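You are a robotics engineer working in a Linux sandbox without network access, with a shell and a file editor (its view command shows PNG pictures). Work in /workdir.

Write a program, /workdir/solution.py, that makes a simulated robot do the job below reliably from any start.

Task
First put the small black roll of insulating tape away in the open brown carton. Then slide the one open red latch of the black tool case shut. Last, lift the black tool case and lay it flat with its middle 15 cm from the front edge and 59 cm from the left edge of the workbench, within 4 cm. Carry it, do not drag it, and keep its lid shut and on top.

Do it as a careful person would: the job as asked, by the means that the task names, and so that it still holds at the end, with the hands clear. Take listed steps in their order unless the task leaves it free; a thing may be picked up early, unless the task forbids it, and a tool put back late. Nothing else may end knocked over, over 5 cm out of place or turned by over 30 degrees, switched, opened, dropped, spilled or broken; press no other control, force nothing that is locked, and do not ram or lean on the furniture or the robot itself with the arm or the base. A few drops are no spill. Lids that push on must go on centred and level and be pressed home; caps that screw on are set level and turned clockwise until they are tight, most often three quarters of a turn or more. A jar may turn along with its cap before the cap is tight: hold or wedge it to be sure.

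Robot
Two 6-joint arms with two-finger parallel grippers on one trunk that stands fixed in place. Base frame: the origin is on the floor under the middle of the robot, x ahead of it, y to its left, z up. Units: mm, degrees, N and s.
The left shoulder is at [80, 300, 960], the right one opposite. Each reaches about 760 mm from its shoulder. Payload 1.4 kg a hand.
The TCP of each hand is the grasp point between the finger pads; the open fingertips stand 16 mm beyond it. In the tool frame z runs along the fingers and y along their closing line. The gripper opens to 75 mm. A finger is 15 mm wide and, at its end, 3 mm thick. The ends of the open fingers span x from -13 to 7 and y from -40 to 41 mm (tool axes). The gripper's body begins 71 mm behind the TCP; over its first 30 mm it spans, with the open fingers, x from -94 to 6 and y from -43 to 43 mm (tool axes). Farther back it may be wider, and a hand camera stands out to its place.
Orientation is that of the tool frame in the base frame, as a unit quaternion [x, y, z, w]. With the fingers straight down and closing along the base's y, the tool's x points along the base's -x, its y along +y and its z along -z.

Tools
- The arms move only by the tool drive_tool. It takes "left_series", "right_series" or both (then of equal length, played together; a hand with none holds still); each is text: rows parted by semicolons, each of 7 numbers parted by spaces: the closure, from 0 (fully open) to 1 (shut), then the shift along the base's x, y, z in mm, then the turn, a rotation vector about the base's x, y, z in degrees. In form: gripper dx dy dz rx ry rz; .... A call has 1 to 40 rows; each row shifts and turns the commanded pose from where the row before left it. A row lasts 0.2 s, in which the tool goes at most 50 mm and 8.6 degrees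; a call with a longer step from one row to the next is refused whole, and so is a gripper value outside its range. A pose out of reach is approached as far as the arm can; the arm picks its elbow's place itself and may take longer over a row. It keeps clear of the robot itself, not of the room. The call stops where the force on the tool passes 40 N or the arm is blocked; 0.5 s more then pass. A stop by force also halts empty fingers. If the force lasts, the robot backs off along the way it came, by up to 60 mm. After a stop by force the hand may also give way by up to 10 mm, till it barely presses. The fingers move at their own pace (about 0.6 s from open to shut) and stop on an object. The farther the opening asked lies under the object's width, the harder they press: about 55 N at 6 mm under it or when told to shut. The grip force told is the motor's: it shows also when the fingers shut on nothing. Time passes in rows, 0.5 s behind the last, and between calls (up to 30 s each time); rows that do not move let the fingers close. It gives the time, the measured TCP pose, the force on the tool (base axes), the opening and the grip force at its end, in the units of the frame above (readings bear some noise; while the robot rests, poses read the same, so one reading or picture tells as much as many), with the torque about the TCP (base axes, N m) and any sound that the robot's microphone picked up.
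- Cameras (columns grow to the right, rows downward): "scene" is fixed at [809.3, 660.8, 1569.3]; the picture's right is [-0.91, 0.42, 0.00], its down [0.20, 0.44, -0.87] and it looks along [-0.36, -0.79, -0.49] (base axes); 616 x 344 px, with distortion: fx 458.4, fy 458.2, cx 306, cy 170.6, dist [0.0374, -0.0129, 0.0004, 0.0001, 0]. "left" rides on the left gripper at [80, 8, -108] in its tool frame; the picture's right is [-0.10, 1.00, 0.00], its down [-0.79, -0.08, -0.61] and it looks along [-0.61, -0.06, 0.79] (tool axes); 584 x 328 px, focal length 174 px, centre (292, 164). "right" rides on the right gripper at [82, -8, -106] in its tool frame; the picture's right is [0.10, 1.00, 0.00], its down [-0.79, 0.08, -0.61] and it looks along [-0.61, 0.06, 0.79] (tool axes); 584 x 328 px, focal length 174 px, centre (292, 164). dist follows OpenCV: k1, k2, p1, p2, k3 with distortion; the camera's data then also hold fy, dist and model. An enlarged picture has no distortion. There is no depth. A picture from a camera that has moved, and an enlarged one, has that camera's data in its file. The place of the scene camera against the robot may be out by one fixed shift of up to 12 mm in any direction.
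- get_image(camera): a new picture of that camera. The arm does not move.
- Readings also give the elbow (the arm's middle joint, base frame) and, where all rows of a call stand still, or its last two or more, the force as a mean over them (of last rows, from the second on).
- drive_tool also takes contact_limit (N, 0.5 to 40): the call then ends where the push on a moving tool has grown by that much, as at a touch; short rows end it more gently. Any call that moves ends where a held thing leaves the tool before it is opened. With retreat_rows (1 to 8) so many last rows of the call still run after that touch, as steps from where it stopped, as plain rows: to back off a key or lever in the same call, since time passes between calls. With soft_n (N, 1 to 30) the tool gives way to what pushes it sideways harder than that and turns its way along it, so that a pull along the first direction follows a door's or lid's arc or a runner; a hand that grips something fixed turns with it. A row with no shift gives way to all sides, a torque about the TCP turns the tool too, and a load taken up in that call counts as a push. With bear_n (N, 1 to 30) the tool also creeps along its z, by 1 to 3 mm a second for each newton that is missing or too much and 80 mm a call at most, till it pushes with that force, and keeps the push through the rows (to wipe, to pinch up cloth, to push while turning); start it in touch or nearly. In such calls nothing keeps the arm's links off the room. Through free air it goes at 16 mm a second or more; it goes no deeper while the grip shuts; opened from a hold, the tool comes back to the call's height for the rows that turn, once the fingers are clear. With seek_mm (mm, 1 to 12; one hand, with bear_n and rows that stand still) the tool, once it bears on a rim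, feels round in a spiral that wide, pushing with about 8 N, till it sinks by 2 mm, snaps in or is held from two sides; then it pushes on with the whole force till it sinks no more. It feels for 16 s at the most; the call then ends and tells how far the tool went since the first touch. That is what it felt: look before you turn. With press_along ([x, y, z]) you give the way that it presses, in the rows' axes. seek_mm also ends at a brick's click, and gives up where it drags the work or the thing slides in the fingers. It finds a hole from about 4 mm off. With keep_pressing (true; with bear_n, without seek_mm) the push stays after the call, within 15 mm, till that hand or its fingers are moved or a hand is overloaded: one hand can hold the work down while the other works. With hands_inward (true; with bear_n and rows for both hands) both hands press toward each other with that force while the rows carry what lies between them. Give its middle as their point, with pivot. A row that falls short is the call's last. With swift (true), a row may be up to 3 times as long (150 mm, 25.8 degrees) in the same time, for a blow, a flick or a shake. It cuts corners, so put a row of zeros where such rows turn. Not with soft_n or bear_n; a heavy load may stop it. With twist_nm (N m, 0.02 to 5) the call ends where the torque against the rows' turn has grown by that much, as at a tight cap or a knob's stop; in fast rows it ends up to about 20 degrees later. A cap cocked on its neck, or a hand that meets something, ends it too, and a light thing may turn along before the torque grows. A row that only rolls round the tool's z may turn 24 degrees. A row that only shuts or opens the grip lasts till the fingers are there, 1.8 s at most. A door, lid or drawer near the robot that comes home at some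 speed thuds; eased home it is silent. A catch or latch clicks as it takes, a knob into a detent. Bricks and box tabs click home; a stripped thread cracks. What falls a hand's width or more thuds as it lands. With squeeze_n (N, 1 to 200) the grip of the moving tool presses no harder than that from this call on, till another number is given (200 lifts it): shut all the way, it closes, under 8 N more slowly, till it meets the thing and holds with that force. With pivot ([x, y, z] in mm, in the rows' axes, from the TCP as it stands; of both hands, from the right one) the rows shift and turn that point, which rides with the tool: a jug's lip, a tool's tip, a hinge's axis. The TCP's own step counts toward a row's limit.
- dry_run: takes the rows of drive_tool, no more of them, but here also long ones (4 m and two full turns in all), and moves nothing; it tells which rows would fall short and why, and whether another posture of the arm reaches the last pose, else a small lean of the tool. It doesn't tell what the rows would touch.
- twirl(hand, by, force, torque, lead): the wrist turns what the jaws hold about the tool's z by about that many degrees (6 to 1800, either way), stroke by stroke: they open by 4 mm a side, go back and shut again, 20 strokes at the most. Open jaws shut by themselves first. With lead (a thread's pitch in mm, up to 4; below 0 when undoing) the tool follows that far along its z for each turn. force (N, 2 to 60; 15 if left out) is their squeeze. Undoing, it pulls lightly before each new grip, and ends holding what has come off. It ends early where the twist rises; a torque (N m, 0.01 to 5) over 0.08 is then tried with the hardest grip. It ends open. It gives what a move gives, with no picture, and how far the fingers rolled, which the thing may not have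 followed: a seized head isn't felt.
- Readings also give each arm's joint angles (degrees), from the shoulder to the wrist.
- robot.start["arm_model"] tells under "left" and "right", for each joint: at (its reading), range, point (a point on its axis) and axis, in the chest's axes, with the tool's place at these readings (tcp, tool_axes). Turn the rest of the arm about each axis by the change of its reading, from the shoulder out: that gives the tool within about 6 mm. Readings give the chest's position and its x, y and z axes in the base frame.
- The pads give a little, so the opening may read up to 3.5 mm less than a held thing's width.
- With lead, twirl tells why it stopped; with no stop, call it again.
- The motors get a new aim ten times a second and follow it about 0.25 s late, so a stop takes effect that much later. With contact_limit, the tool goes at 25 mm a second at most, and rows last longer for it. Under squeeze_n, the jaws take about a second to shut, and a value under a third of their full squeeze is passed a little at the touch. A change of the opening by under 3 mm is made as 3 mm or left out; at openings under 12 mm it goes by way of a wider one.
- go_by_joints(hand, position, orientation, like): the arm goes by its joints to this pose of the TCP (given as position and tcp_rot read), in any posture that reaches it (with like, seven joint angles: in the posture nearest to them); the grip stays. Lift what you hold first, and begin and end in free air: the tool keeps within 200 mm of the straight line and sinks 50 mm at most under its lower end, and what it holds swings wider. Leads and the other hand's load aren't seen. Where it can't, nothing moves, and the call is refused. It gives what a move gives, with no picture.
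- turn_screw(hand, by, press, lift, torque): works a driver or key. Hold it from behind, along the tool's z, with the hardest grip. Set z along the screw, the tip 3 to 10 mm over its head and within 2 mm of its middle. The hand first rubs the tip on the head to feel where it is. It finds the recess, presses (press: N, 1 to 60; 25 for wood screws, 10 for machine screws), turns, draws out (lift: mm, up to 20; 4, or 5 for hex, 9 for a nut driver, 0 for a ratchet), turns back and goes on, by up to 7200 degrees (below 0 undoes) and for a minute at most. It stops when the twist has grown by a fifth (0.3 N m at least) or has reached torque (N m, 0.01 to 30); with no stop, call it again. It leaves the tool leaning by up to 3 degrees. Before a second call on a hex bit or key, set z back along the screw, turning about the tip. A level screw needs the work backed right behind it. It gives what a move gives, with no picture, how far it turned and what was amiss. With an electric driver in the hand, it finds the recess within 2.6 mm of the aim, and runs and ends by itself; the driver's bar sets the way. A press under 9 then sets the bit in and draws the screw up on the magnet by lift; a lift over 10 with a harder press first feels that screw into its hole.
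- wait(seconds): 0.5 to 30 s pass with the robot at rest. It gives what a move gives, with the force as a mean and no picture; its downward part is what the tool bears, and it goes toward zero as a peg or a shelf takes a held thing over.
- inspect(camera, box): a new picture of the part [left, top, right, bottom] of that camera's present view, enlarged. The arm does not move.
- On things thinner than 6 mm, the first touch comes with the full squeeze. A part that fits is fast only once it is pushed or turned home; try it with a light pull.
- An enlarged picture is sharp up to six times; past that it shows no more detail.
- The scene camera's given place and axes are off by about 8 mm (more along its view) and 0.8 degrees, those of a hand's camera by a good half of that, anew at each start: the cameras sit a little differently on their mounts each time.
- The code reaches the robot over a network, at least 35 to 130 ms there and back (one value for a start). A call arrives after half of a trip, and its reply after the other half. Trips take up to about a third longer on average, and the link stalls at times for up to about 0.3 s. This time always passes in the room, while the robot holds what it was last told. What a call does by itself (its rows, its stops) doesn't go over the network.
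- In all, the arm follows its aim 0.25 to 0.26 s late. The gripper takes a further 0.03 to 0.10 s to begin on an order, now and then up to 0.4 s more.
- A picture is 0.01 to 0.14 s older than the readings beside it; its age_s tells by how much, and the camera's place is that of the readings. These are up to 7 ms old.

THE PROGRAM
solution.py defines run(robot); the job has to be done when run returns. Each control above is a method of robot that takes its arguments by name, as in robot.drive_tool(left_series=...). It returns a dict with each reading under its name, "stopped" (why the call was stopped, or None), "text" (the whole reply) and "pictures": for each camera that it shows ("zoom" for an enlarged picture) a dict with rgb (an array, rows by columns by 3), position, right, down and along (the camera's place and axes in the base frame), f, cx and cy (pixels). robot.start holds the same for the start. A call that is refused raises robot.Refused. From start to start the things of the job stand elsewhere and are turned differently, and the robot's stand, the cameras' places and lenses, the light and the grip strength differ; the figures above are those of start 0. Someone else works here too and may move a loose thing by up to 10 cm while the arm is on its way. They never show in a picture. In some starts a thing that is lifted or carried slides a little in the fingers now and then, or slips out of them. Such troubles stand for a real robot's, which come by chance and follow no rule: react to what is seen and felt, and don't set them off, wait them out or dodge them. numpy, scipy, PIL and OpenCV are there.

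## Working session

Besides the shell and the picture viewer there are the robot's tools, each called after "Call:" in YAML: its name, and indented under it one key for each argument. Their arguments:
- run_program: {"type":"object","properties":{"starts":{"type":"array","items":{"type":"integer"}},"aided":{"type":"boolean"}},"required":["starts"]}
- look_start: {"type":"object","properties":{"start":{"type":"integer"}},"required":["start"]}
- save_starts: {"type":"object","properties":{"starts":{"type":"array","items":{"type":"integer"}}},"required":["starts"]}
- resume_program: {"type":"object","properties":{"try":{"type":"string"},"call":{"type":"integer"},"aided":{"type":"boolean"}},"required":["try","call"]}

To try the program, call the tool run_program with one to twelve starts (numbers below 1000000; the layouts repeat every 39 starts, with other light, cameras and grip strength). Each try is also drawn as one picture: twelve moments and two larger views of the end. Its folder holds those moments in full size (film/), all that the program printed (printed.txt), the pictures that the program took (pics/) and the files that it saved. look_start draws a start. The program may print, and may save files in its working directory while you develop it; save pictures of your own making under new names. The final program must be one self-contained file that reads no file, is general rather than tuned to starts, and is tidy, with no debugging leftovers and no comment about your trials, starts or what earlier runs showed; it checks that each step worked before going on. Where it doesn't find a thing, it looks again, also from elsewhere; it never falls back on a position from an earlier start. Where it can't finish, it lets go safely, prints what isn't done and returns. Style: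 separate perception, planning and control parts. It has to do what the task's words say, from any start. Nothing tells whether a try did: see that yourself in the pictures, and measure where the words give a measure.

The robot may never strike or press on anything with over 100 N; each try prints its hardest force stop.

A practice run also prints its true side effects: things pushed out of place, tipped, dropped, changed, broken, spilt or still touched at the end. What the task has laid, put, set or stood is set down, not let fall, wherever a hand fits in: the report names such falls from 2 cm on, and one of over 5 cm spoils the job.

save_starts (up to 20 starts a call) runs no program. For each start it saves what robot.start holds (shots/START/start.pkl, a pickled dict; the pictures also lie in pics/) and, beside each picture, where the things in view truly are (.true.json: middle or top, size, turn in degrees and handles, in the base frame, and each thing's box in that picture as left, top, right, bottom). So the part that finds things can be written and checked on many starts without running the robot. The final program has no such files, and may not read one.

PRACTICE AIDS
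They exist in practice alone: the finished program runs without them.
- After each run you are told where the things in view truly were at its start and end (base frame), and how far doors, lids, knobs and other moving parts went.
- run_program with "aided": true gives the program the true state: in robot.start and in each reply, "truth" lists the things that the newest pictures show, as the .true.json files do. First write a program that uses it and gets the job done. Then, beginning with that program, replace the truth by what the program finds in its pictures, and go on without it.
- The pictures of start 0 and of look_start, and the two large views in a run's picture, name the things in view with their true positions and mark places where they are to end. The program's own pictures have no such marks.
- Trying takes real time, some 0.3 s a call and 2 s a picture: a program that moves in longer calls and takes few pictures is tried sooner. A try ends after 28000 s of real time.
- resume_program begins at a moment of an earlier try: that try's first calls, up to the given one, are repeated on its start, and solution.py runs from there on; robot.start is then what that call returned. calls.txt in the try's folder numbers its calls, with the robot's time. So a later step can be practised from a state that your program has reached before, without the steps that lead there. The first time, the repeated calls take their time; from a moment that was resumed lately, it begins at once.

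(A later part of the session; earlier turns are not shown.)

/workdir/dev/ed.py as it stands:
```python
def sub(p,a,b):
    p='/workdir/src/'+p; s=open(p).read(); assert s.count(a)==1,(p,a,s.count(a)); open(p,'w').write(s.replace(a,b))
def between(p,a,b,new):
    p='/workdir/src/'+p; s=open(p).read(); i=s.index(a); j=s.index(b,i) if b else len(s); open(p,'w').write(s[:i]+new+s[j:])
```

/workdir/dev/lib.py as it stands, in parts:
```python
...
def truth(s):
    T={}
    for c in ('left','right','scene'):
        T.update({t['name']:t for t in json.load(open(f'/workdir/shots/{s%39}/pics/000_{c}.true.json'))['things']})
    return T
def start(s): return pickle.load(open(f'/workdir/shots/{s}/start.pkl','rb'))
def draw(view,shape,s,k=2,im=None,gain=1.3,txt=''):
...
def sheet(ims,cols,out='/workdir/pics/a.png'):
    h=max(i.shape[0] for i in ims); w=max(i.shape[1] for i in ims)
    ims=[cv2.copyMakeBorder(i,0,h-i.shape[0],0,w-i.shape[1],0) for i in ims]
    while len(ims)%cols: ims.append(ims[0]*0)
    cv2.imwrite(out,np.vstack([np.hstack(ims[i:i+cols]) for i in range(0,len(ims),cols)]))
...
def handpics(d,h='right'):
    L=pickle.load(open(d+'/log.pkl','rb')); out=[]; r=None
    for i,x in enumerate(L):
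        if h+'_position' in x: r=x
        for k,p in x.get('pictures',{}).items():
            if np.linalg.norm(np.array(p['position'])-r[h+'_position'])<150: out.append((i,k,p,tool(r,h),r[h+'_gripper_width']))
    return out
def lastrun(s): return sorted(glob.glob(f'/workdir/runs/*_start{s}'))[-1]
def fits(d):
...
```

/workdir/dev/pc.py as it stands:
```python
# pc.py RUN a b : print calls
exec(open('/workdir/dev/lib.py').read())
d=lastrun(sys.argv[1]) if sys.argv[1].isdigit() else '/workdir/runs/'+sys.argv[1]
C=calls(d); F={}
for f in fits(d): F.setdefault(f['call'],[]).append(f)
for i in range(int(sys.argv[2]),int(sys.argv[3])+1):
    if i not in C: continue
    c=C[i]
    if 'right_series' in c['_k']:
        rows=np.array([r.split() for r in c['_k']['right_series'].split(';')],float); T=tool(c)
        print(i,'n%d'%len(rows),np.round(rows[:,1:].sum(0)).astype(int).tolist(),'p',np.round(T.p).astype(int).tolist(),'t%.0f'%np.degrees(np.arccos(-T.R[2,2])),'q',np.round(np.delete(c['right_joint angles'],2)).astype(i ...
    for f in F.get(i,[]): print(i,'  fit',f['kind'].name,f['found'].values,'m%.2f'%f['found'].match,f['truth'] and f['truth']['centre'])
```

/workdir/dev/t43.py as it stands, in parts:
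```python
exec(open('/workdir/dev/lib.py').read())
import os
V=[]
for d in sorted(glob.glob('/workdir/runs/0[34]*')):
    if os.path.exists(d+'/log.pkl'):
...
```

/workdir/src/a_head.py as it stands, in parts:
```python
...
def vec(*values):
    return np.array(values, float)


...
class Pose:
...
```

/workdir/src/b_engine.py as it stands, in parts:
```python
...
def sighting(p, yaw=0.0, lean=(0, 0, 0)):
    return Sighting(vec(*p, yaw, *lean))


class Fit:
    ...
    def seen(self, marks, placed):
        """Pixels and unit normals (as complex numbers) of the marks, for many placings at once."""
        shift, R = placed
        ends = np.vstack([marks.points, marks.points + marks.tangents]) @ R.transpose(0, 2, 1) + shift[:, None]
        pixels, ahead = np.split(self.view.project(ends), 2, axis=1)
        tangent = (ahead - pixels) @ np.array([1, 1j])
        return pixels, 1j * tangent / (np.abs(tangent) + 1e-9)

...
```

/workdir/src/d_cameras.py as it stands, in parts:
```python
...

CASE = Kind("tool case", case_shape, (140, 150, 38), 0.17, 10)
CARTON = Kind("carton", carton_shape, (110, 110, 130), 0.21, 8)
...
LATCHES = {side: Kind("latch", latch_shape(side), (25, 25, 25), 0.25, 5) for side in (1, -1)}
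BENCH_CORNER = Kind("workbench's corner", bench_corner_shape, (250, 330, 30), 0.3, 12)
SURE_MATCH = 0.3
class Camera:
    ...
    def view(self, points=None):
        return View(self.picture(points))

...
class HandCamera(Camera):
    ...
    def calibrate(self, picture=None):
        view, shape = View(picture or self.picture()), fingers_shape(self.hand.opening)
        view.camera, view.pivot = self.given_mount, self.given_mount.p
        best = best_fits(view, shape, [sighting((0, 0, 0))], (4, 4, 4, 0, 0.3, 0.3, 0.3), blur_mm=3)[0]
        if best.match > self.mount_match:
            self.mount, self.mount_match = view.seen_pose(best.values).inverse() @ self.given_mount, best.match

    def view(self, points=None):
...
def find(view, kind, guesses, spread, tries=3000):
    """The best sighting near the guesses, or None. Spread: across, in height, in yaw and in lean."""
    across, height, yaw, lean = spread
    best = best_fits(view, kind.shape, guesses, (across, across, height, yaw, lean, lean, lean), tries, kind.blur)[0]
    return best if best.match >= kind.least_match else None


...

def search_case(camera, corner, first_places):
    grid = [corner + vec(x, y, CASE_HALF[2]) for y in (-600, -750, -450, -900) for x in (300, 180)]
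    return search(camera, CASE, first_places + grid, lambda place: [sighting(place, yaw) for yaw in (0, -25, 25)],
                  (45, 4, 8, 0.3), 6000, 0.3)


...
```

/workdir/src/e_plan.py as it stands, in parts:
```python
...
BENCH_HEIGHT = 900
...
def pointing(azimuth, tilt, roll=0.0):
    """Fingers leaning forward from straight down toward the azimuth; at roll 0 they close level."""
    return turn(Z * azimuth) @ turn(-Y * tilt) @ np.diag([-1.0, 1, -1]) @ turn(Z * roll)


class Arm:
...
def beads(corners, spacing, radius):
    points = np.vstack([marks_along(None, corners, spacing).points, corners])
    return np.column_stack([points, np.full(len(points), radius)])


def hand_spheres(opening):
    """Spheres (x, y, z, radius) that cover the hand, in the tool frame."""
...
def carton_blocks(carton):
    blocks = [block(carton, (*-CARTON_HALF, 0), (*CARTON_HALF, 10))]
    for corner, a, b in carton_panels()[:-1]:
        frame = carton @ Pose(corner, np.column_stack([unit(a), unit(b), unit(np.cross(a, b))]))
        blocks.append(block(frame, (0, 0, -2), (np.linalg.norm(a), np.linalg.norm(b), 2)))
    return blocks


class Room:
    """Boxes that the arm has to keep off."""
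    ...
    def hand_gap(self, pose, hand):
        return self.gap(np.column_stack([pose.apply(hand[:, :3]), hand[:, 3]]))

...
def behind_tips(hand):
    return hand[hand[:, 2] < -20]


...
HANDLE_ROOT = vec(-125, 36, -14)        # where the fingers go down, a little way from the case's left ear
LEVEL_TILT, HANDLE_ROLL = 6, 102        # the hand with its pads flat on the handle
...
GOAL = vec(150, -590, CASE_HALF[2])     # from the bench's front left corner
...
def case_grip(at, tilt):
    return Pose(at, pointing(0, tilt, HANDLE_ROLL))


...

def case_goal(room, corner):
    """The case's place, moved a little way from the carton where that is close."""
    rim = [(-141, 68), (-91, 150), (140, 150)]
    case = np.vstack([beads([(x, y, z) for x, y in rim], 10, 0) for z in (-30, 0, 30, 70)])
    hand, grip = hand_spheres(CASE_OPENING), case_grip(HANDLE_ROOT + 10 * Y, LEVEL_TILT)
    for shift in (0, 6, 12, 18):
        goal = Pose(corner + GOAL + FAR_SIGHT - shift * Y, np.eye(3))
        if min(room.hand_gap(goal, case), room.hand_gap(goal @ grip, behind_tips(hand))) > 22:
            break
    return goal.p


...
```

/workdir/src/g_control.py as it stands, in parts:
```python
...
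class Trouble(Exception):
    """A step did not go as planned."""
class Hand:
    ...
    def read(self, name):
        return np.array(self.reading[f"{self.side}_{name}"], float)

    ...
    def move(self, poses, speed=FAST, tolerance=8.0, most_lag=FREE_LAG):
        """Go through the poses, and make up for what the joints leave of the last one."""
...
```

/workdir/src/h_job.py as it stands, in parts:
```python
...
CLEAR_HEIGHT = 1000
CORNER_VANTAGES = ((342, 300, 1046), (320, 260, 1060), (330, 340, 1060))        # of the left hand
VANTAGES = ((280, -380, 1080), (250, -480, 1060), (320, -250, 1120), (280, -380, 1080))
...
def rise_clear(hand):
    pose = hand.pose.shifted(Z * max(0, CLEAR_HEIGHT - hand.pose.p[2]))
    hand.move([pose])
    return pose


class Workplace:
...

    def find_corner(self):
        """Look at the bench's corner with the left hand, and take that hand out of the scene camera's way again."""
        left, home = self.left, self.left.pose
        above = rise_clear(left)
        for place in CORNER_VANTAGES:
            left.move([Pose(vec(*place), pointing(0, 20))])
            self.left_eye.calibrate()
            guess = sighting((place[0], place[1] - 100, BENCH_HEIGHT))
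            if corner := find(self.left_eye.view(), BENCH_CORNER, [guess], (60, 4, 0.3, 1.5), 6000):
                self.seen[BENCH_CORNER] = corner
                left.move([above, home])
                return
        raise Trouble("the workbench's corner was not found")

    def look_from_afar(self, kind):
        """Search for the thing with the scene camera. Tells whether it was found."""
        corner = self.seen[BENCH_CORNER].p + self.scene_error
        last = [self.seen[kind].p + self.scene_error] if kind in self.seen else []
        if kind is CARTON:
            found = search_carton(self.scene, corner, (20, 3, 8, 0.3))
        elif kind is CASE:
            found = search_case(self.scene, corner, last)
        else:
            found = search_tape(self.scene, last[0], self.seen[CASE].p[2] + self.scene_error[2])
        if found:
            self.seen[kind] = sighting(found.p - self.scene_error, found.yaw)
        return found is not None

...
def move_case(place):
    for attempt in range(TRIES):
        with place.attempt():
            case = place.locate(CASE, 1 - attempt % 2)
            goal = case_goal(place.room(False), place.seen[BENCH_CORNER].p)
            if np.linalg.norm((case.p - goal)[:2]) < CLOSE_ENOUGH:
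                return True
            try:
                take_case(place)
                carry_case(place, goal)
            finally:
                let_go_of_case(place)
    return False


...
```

```bash
cd /workdir; cat > /tmp/e.py <<'E'
exec(open('/workdir/dev/ed.py').read())
sub('d_cameras.py','(250, 330, 30), 0.3, 12)','(250, 330, 30), 0.3, 7)')
sub('d_cameras.py','''def search_case(''','''def search_corner(view, around):
    guesses = [sighting(around + vec(x, y, 0)) for x, y in product(range(-80, 81, 40), range(-75, 76, 50))]
    return find(view, BENCH_CORNER, guesses, (22, 4, 0.3, 1.5), 400)


def search_case(''')
between('h_job.py','            guess = sighting((place[0]','                self.seen[BENCH_CORNER] = corner','''            if corner := search_corner(self.left_eye.view(), vec(*CORNER_VANTAGES[0][:2], BENCH_HEIGHT) - 100 * Y):
''')
between('e_plan.py','def case_goal(','    rim = ','''def case_goal(arm, corner, carton):
    """The case's place, moved a little way from the carton where that is close."""
    room = Room(arm, carton_blocks(carton.pose))
''')
sub('e_plan.py','for shift in (0, 6, 12, 18):','for shift in (0, 4, 8, 12):')
sub('h_job.py','case_goal(place.room(False), place.seen[BENCH_CORNER].p)','case_goal(place.hand.arm, place.seen[BENCH_CORNER].p, place.seen[CARTON])')
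E
python3 /tmp/e.py; cat > dev/t44.py <<'E'
exec(open('/workdir/dev/lib.py').read())
import os
V=[]
for d in sorted(glob.glob('/workdir/runs/0[34]*')):
    if os.path.exists(d+'/log.pkl'):
        V+=[(d[14:],f) for f in fits(d) if f['kind'] is BENCH_CORNER and f['truth']]
t0=time.time(); BENCH_CORNER=replace(BENCH_CORNER,least_match=-1)
for n,f in V[int(sys.argv[1])::2]:
    t=vec(*truth(int(n.split('start')[1]))['tool case']['centre'])+vec(-313,585,-19)
    g=search_corner(f['view'],vec(342,200,900)); print(n[4:].replace('start',''),np.round(g.p-t)[:2].astype(int).tolist(),'%.2f'%g.match,end='; ')
print((time.time()-t0)/len(V)*2)
E
(python3 dev/t44.py 0 > /tmp/o0 & python3 dev/t44.py 1 > /tmp/o1; wait; cat /tmp/o0 /tmp/o1)
cat > dev/t45.py <<'E'
exec(open('/workdir/dev/lib.py').read())
arm=Arm(start(0),'right')
for s in range(39):
    T=truth(s); c=T['small carton']; k=vec(*T['tool case']['centre']); corner=k+vec(-313,585,-19); carton=sighting((*c['centre'][:2],900),c['yaw'])
    g=case_goal(arm,corner,carton); room=Room(arm,carton_blocks(carton.pose))
    case = np.vstack([beads([(x, y, z) for x, y in [(-141, 68), (-91, 150), (140, 150)]], 10, 0) for z in (-30, 0, 30, 70)]); P=Pose(corner+GOAL,np.eye(3))
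    gap=room.hand_gap(P,case),room.hand_gap(P@case_grip(HANDLE_ROOT + 10 * Y, LEVEL_TILT),behind_tips(hand_spheres(44)))
    if min(gap)<40: print(s,(g-corner-GOAL)[1],np.round(gap))
E
python3 dev/t45.py
```

```text
20 [-9, 1] 0.45; 37 [-12, 5] 0.52; 37 [-8, 2] 0.43; 41 [-1, 0] 0.42; 12 [-8, 5] 0.37; 37 [-8, 1] 0.43; 12 [-10, 8] 0.37; 7 [-6, -1] 0.35; 19 [-2, 0] 0.52; 34 [-4, 6] 0.40; 28 [-4, 4] 0.49; 36 [-10, 2] 0.46; 6 [11, 2] 0.49; 28 [-3, 3] 0.49; 36 [-15, 6] 0.53; 28 [-4, 3] 0.50; 10 [8, -5] 0.42; 3 [-5, 3] 0.41; 4 [-8, 4] 0.38; 5 [-6, -6] 0.48; 5 [-4, -6] 0.44; 6 [10, 2] 0.49; 9 [0, 1] 0.39; 5.038180997636583
37 [-9, 1] 0.43; 37 [-8, 3] 0.43; 37 [-12, 4] 0.50; 8 [0, 1] 0.55; 21 [14, -11] 0.36; 7 [-7, 2] 0.36; 21 [9, -2] 0.36; 11 [-6, 5] 0.51; 21 [9, -2] 0.36; 11 [-6, 4] 0.51; 31 [3, 1] 0.53; 36 [-13, 5] 0.53; 8 [0, 2] 0.55; 36 [-11, 2] 0.45; 28 [-3, 5] 0.50; 28 [-4, 3] 0.50; 2 [0, 0] 0.42; 3 [-6, 4] 0.52; 5 [-4, -4] 0.44; 5 [-3, -26] 0.31; 5 [-6, -5] 0.49; 8 [0, 1] 0.54; 4.8884527842203775
7 0.0 [25. 65.]
19 0.0 [28. 62.]
28 -8.0 [14. 70.]
32 0.0 [35. 64.]
34 -12.0 [22. 13.]
37 -12.0 [3. 1.]
```

```bash
cd /workdir; cat > /tmp/e.py <<'E'
exec(open('/workdir/dev/ed.py').read())
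between('h_job.py','    def find_corner(self):','    def look_from_afar','''    def find_corner(self):
        """Look at the bench's corner with the left hand till two sightings agree; then take that hand away again."""
        left, home = self.left, self.left.pose
        above, places = rise_clear(left), []
        try:
            for vantage in CORNER_VANTAGES:
                left.move([Pose(vec(*vantage), pointing(0, 20))])
                self.left_eye.calibrate()
                if corner := search_corner(self.left_eye.view(), CORNER_AROUND):
                    if alike := [place for place in places if np.linalg.norm(place - corner.p) < 14]:
                        self.seen[BENCH_CORNER] = sighting(np.mean([corner.p, *alike], axis=0))
                        return
                    places.append(corner.p)
            raise Trouble("the workbench's corner was not found")
        finally:
            left.move([above, home])

''')
sub('h_job.py','CORNER_VANTAGES = ((342, 300, 1046), (320, 260, 1060), (330, 340, 1060))        # of the left hand','CORNER_AROUND = vec(345, 200, BENCH_HEIGHT)\nCORNER_VANTAGES = ((342, 300, 1046), (320, 260, 1060), (300, 290, 1040), (350, 240, 1070))      # of the left hand')
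E
python3 /tmp/e.py; python3 dev/pc.py 6 20 110 | cut -c1-130
```

```text
20 n20 [-174, 367, 71, 0, 14, 41] p [500, -2, 1132] t38 q [27, 38, 30, 74, 83, 87] F [7, 2, 4] w 0.0  
21   fit carton [474.1  29.2 901.6 221.7   1.9   2.6  -0.2] m0.27 [466.0, 30.0, 934.0]
21   fit carton [462.6  21.9 885.3  41.4   3.2  -0.9   0.2] m0.30 [466.0, 30.0, 934.0]
22 n18 [134, -361, -49, -61, -32, 22] p [632, -360, 1080] t53 q [-6, 35, 50, 42, 90, 0] F [8, 0, 5] w 0.0  
23   fit tape [ 755.4 -315.4  978.2    0.     0.4   -0.6    0.2] m0.59 [738.0, -315.0, 984.0]
24 n4 [0, 0, 0, 0, 0, 0] p [632, -361, 1079] t53 q [-6, 35, 50, 42, 90, 0] F [5, 1, 3] w 0.0  
25 n18 [56, 47, -24, 74, -8, -47] p [687, -314, 1064] t57 q [-6, 37, 62, 25, 86, 87] F [-5, 1, -1] w 0.0  
26 n1 [1, 0, -9, 1, 0, 0] p [688, -313, 1058] t57 q [-6, 37, 63, 24, 86, 88] F [2, 0, 2] w 0.0  
27   fit tape [ 742.8 -319.9  981.1    0.     0.3   -1.3    0.1] m0.50 [738.0, -315.0, 984.0]
28 n4 [22, -6, -31, 0, -1, 0] p [708, -319, 1018] t56 q [-7, 43, 61, 20, 85, 88] F [-7, 2, -2] w 0.0  
29 n1 [2, 0, 8, -1, -1, 0] p [711, -320, 1024] t57 q [-7, 43, 61, 19, 85, 87] F [-13, 3, -3] w 0.0  
30   fit tape [ 742.3 -320.   984.     0.     0.4   -1.5    0.1] m0.51 [738.0, -315.0, 984.0]
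31 n3 [22, 0, -16, 0, 0, 0] p [733, -321, 1014] t59 q [-7, 49, 53, 19, 85, 87] F [-10, 1, -2] w 0.0  
32 n1 [0, 1, -6, 0, 1, 0] p [733, -320, 1010] t58 q [-7, 49, 53, 20, 85, 87] F [-4, 0, 0] w 0.0  
33 n1 [0, 0, -2, 0, 0, 0] p [733, -320, 1008] t57 q [-7, 50, 53, 20, 85, 87] F [-6, 1, -1] w 0.0  
34 n11 [-69, 0, -44, 0, 7, 0] p [686, -320, 1000] t57 q [-7, 37, 77, 10, 85, 87] F [8, 1, 4] w 0.0  
35 n5 [19, 0, 42, 0, -8, 0] p [686, -319, 1002] t58 q [-7, 36, 77, 8, 85, 87] F [8, 0, 2] w 0.0  
36 n4 [-8, -1, 48, 0, 1, 0] p [678, -319, 1037] t56 q [-7, 35, 70, 19, 85, 87] F [-1, 1, -2] w 0.0  
37 n1 [0, -1, 14, 0, -1, 0] p [678, -321, 1047] t57 q [-7, 34, 69, 20, 85, 87] F [-1, 1, -3] w 0.0  
38 n21 [-75, 5, 57, -70, 12, 56] p [608, -315, 1115] t48 q [-3, 46, 17, 69, 88, 6] F [-2, -1, 0] w 0.0  OOR
39 n1 [-5, -1, -11, -6, 2, 4] p [605, -317, 1095] t45 q [-2, 42, 28, 65, 90, 0] F [8, 0, 3] w 0.0  
40 n1 [-2, 1, 9, 0, -1, 0] p [602, -316, 1108] t46 q [-2, 42, 25, 67, 90, 0] F [-2, 1, -2] w 0.0  
41   fit tape [ 710.7 -309.4  974.4   -0.     0.3   -0.2   -0. ] m0.53 [694.0, -312.0, 984.0]
42 n4 [0, 0, 0, 0, 0, 0] p [602, -316, 1105] t46 q [-2, 41, 27, 66, 90, 0] F [-2, 0, -3] w 74.9  
43 n17 [43, 7, -77, 0, -6, 1] p [643, -310, 1027] t52 q [-1, 35, 61, 32, 90, 0] F [4, 0, 2] w 74.9  
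44   fit tape [ 701.8 -310.4  984.6   -0.     0.7    0.2   -0.1] m0.42 [694.0, -312.0, 984.0]
45 n3 [25, 0, -13, 1, 0, 0] p [667, -310, 1023] t53 q [-1, 41, 54, 32, 89, 0] F [-12, 1, -4] w 74.9  
46 n1 [1, 0, -9, 0, 1, 0] p [669, -309, 1015] t52 q [-1, 42, 52, 34, 90, 0] F [-10, 0, -4] w 74.9  
47   fit tape [ 699.9 -311.6  984.6   -0.     0.8    0.1   -0.1] m0.42 [694.0, -312.0, 984.0]
48 n4 [25, -2, -22, 0, 0, 0] p [694, -310, 993] t52 q [-1, 51, 42, 36, 90, 1] F [-11, 0, -4] w 74.9  
49 n4 [0, 0, 0, 0, 0, 0] p [694, -309, 993] t52 q [-1, 51, 42, 36, 89, 1] F [-3, 1, 0] w 47.2  
50 n3 [-12, 0, 29, 0, 0, 0] p [682, -309, 1000] t50 q [-1, 50, 40, 40, 89, 1] F [-2, 0, -3] w 47.2  
51 n2 [0, 0, 22, 0, -2, 0] p [682, -310, 1035] t53 q [-1, 49, 36, 42, 89, 1] F [3, 0, 2] w 47.2  
52 n1 [1, 1, -13, 0, 1, 0] p [683, -309, 1022] t52 q [-1, 48, 40, 40, 89, 1] F [8, -1, 3] w 47.2  
53 n40 [-209, -31, -68, 0, 6, -4] p [473, -342, 952] t46 q [-6, 3, 118, 14, 90, 0] F [4, -1, 0] w 47.2  
54 n9 [0, 2, -40, 0, 0, 0] p [474, -339, 921] t47 q [-6, 5, 124, 5, 90, 0] F [-1, -2, 3] w 47.2  
55 n4 [0, 0, 0, 0, 0, 0] p [474, -339, 921] t47 q [-6, 5, 124, 5, 90, 0] F [1, -1, 2] w 69.1  
56 n2 [-18, 2, 52, 0, 0, 0] p [456, -337, 964] t46 q [-5, -2, 120, 16, 90, 0] F [0, 0, -3] w 69.1  
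57 n1 [0, 0, 9, 0, 0, 0] p [455, -337, 971] t46 q [-5, -3, 119, 18, 90, 0] F [0, -1, -4] w 69.1  
58 n33 [3, -2, 84, 3, 28, 0] p [459, -338, 1062] t19 q [-5, 26, 53, 82, 90, 0] F [-9, 1, -5] w 69.1  
59   fit tape [ 474.1 -339.4  898.4   -0.    -0.    -1.    -0. ] m0.54 [472.0, -340.0, 908.0]
60 n4 [0, 0, 0, 0, 0, 0] p [459, -338, 1063] t19 q [-5, 26, 53, 82, 90, 0] F [-3, 0, -3] w 30.2  
61 n28 [-22, 18, -99, -1, -13, 0] p [436, -322, 961] t31 q [-3, 4, 107, 37, 91, 2] F [5, 0, 2] w 30.2  
62   fit tape [ 477.9 -339.9  903.7    0.     0.4   -0.9    0. ] m0.51 [472.0, -340.0, 908.0]
63 n4 [22, 0, -22, 0, -1, 0] p [456, -321, 945] t33 q [-3, 8, 107, 32, 91, 2] F [-2, 0, 0] w 30.2  
64 n1 [1, -1, -5, 0, 0, 0] p [458, -322, 940] t32 q [-3, 9, 107, 32, 91, 2] F [-2, 0, 1] w 30.2  
65   fit tape [ 477.1 -340.6  905.1   -0.     0.5   -0.8   -0. ] m0.48 [472.0, -340.0, 908.0]
66 n3 [12, -2, -21, 0, 0, 0] p [470, -323, 918] t32 q [-3, 13, 107, 28, 91, 2] F [0, 0, 2] w 30.2  
67 n4 [0, 0, 0, 0, 0, 0] p [471, -323, 918] t32 q [-3, 13, 107, 28, 91, 2] F [-1, 1, 1] w 12.2  
68 n3 [-8, 1, 33, 0, 0, 0] p [461, -322, 942] t31 q [-3, 11, 104, 34, 91, 2] F [3, -1, -2] w 12.2  
69 n1 [1, -1, 9, 0, -1, 0] p [463, -323, 952] t32 q [-3, 10, 103, 35, 91, 2] F [1, 1, -1] w 12.2  
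70 n21 [-8, 339, 78, 6, -10, 35] p [456, 10, 1036] t44 q [38, 21, 75, 39, 93, 9] F [-6, -6, -4] w 12.2  
71 n1 [-1, 5, -6, 0, 1, 0] p [458, 14, 1034] t44 q [38, 22, 74, 40, 93, 10] F [-4, -6, -3] w 12.2  
72   fit carton [449.6  65.8 901.4  35.3   4.    1.2  -3.7] m0.15 [452.0, 72.0, 935.0]
72   fit carton [451.2  73.5 905.8 207.2   1.1  -0.2   0.7] m0.30 [452.0, 72.0, 935.0]
73   fit carton [467.8  76.6 900.2 207.9  -0.   -0.   -0. ] m0.32 [452.0, 72.0, 935.0]
74 n21 [14, -337, -77, -7, 11, -34] p [467, -316, 949] t30 q [-2, 12, 100, 38, 91, 3] F [6, 0, 2] w 12.2  
75 n1 [5, -8, 7, -1, -1, 0] p [469, -322, 952] t30 q [-3, 12, 100, 38, 91, 2] F [-2, 1, -2] w 12.2  
76 n8 [3, -2, -37, 0, -1, 0] p [477, -325, 928] t33 q [-3, 13, 105, 29, 91, 2] F [0, 1, 2] w 12.2  
77 n4 [0, 0, 0, 0, 0, 0] p [476, -325, 924] t33 q [-3, 13, 106, 28, 91, 2] F [1, 0, 0] w 34.2  
78 n2 [-14, 1, 56, 0, 0, 0] p [467, -325, 975] t32 q [-3, 10, 98, 40, 91, 2] F [0, 1, -3] w 34.2  
79 n27 [-7, 379, 155, 55, 11, -25] p [458, 52, 1137] t42 q [35, 31, 43, 64, 83, 87] F [-8, -7, -9] w 34.2  
80   fit carton [455.2  76.2 903.  207.8   0.5   1.2  -0.1] m0.33 [452.0, 72.0, 934.0]
80   fit carton [455.8  75.5 903.  207.1   0.7   1.3   0.6] m0.32 [452.0, 72.0, 934.0]
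81 n21 [0, -390, -82, -50, 4, 31] p [460, -333, 1048] t17 q [-5, 26, 55, 81, 90, 1] F [10, 0, 6] w 34.2  
82 n1 [-2, -5, 7, 0, -1, 0] p [457, -339, 1051] t17 q [-6, 26, 55, 82, 90, 0] F [-5, 2, -6] w 34.2  
83   fit tape [ 482.6 -341.7  898.2   -0.     0.1   -1.    -0. ] m0.55 [479.0, -341.0, 908.0]
84 n4 [0, 0, 0, 0, 0, 0] p [457, -340, 1053] t18 q [-6, 26, 55, 82, 90, 0] F [4, 0, 1] w 30.2  
85 n28 [-15, 18, -91, -1, -18, 0] p [440, -323, 965] t35 q [-3, 2, 111, 32, 91, 2] F [6, 0, 3] w 30.2  
86   fit tape [ 485.6 -341.   903.8   -0.     0.5   -0.9   -0. ] m0.50 [479.0, -341.0, 908.0]
87 n4 [24, 0, -26, 0, 0, 0] p [459, -324, 941] t35 q [-3, 7, 111, 27, 91, 2] F [-5, 0, -2] w 30.2  
88 n1 [5, 1, -2, 0, 0, 0] p [465, -323, 940] t35 q [-3, 8, 109, 27, 91, 2] F [-4, 0, -2] w 30.2  
89   fit tape [ 484.5 -341.2  905.3   -0.     0.6   -0.7   -0. ] m0.48 [479.0, -341.0, 908.0]
90 n3 [12, -1, -21, 0, 0, 0] p [477, -324, 920] t35 q [-3, 12, 109, 24, 91, 2] F [-2, 0, 1] w 30.2  
91 n4 [0, 0, 0, 0, 0, 0] p [477, -323, 920] t35 q [-3, 12, 109, 24, 91, 3] F [-2, 1, 0] w 11.9  
92 n3 [-9, 1, 32, 0, 0, 0] p [468, -324, 945] t34 q [-3, 9, 106, 30, 91, 3] F [3, 1, -1] w 11.9  
93 n1 [1, 1, 8, 0, -1, 0] p [469, -322, 953] t35 q [-3, 9, 106, 31, 91, 3] F [2, 0, -2] w 11.9  
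94 n34 [-43, 399, 97, -9, -17, 88] p [429, 76, 1063] t45 q [41, 34, 48, 59, 66, -36] F [6, 3, 4] w 11.5  
95 n1 [-4, 2, -13, -2, 1, 1] p [425, 79, 1053] t43 q [41, 35, 48, 59, 66, -37] F [-2, -2, 0] w 11.5  
96   fit carton [452.3  71.  905.3 208.2   1.3   1.4   0. ] m0.19 [452.0, 72.0, 934.0]
96   fit carton [452.7  71.6 905.3 209.5   1.4   1.6  -1.3] m0.21 [452.0, 72.0, 934.0]
97   fit carton [468.6  80.1 900.2  28.3  -0.2   0.   -0. ] m0.27 [452.0, 72.0, 934.0]
98 n32 [47, -403, -96, 14, 15, -89] p [472, -319, 945] t33 q [-3, 11, 103, 32, 91, 2] F [4, 0, 0] w 11.5  
99 n1 [-1, -4, 11, 0, -1, -1] p [470, -325, 956] t34 q [-3, 9, 104, 33, 91, 2] F [-2, -1, -2] w 11.5  
100 n9 [2, 1, -42, 0, 0, 0] p [470, -325, 922] t35 q [-3, 11, 110, 24, 91, 2] F [0, 0, 1] w 11.5  
101 n4 [0, 0, 0, 0, 0, 0] p [471, -324, 921] t35 q [-3, 11, 111, 24, 91, 2] F [1, -1, 2] w 33.8  
102 n2 [-14, 1, 55, 0, 0, 0] p [457, -323, 967] t34 q [-3, 6, 105, 34, 92, 3] F [0, 0, -4] w 33.8  
103 n1 [-1, 0, 10, 0, -1, 0] p [456, -324, 976] t35 q [-3, 6, 104, 36, 92, 2] F [-2, 0, -3] w 33.8  
104 n31 [4, 382, 155, 55, 13, -23] p [460, 57, 1141] t42 q [35, 33, 38, 67, 84, 87] F [-2, -2, -3] w 33.8  
105 n1 [0, 1, -11, 1, 1, 1] p [460, 60, 1128] t41 q [35, 33, 41, 65, 83, 87] F [4, 3, 4] w 33.8  
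106   fit carton [423.   61.8 894.3  27.6   3.9  -7.4  -0.3] m0.24 [452.0, 72.0, 934.0]
106   fit carton [455.   65.6 904.8 209.2   3.7   1.5  -1.1] m0.34 [452.0, 72.0, 934.0]
107 n21 [-2, -398, -73, -49, 3, 31] p [461, -334, 1049] t17 q [-5, 27, 55, 81, 90, 1] F [3, 0, 2] w 33.8  
108   fit tape [ 475.5 -344.3  898.3   -0.    -0.    -0.7   -0. ] m0.54 [473.0, -343.0, 908.0]
109 n4 [0, 0, 0, 0, 0, 0] p [460, -335, 1049] t17 q [-5, 27, 55, 81, 90, 0] F [2, 0, 0] w 29.5  
110 n33 [-34, -20, -91, -3, -22, -1] p [423, -356, 962] t39 q [-9, -4, 119, 26, 88, -2] F [4, 0, 1] w 29.5  
```

```bash
cd /workdir; cat > dev/t46.py <<'E'
exec(open('/workdir/dev/lib.py').read())
F=[f for f in fits(lastrun(sys.argv[1])) if f['call'] in eval(sys.argv[2])]
sheet([draw(f['view'],f['kind'].shape,f['found'],.8,txt='%d %.2f'%(f['call'],f['found'].match),gain=1) for f in F],3)
E
python3 dev/t46.py 6 "(21,96,97,106,73)"
```

```text
(no output)
```

View /workdir/pics/a.png

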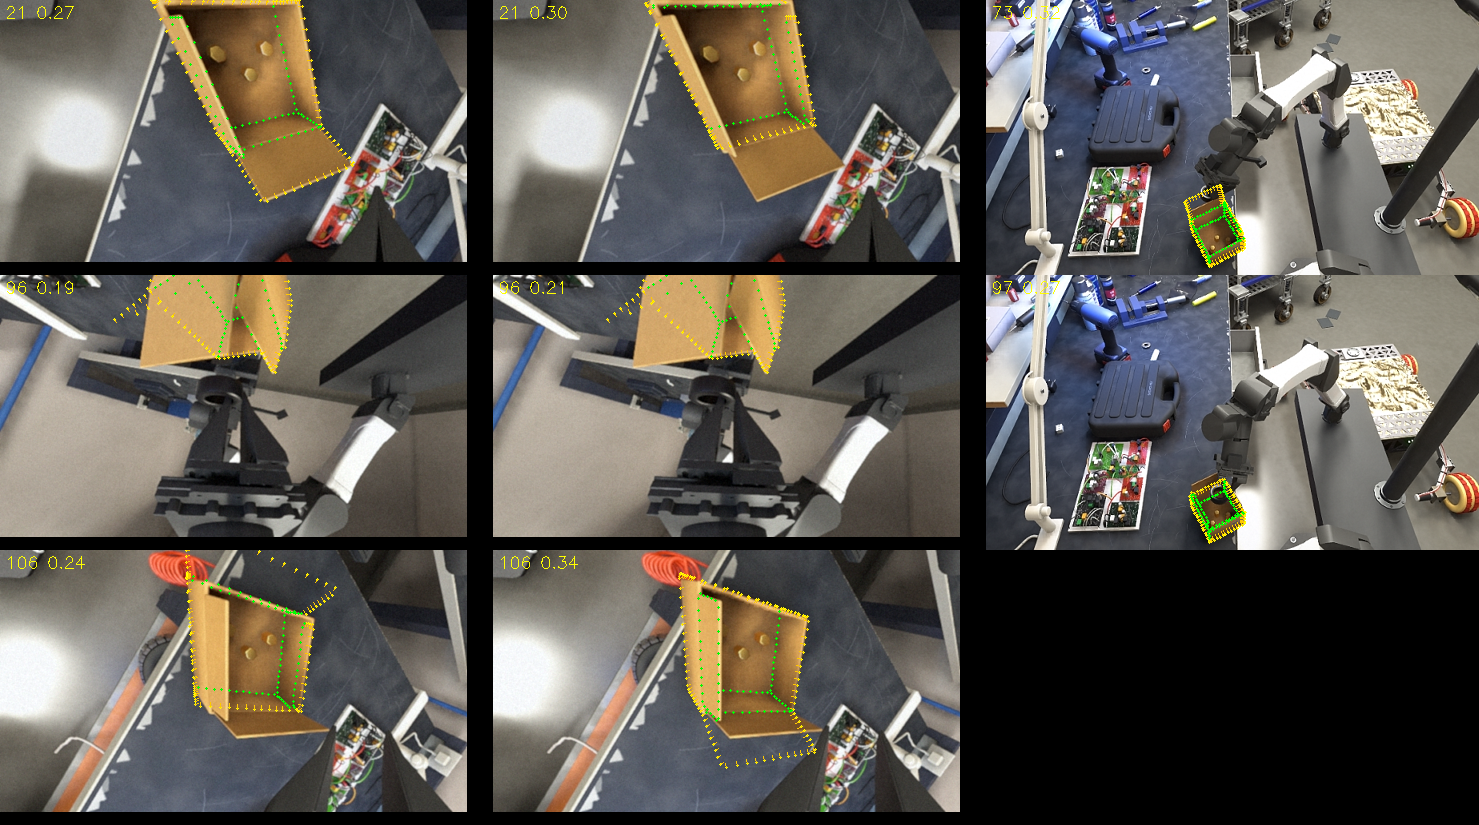

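```bash
cd /workdir; wc -l src/*.py; ls dev; ls -d runs/* 2>/dev/null | tail -3; ls
```

```text
   73 src/a_head.py
  301 src/b_engine.py
  173 src/c_shapes.py
  185 src/d_cameras.py
  367 src/e_plan.py
   82 src/g_control.py
  444 src/h_job.py
 1625 total
base.py
cs.py
ed.py
ev.py
fing.txt
hook.py
kin.py
last.sh
lib.py
mk.sh
mo.py
pc.py
sf.py
t1.py
t10.py
t11.py
t12.py
t13.py
t14.py
t15.py
t16.py
t17.py
t18.py
t19.py
t2.py
t20.py
t21.py
t22.py
t23.py
t24.py
t25.py
t26.py
t27.py
t28.py
t29.py
t3.py
t30.py
t31.py
t32.py
t33.py
t34.py
t35.py
t36.py
t37.py
t38.py
t39.py
t4.py
t40.py
t41.py
t42.py
t43.py
t44.py
t45.py
t46.py
t5.py
t6.py
t7.py
t8.py
t9.py
util.py
x1.py
x2.py
x3.py
x4.py
runs/043_start6
runs/043_start8
runs/043_start9
__pycache__
dev
mont.py
pics
runs
shots
solution.py
src
start0
tab.py
```

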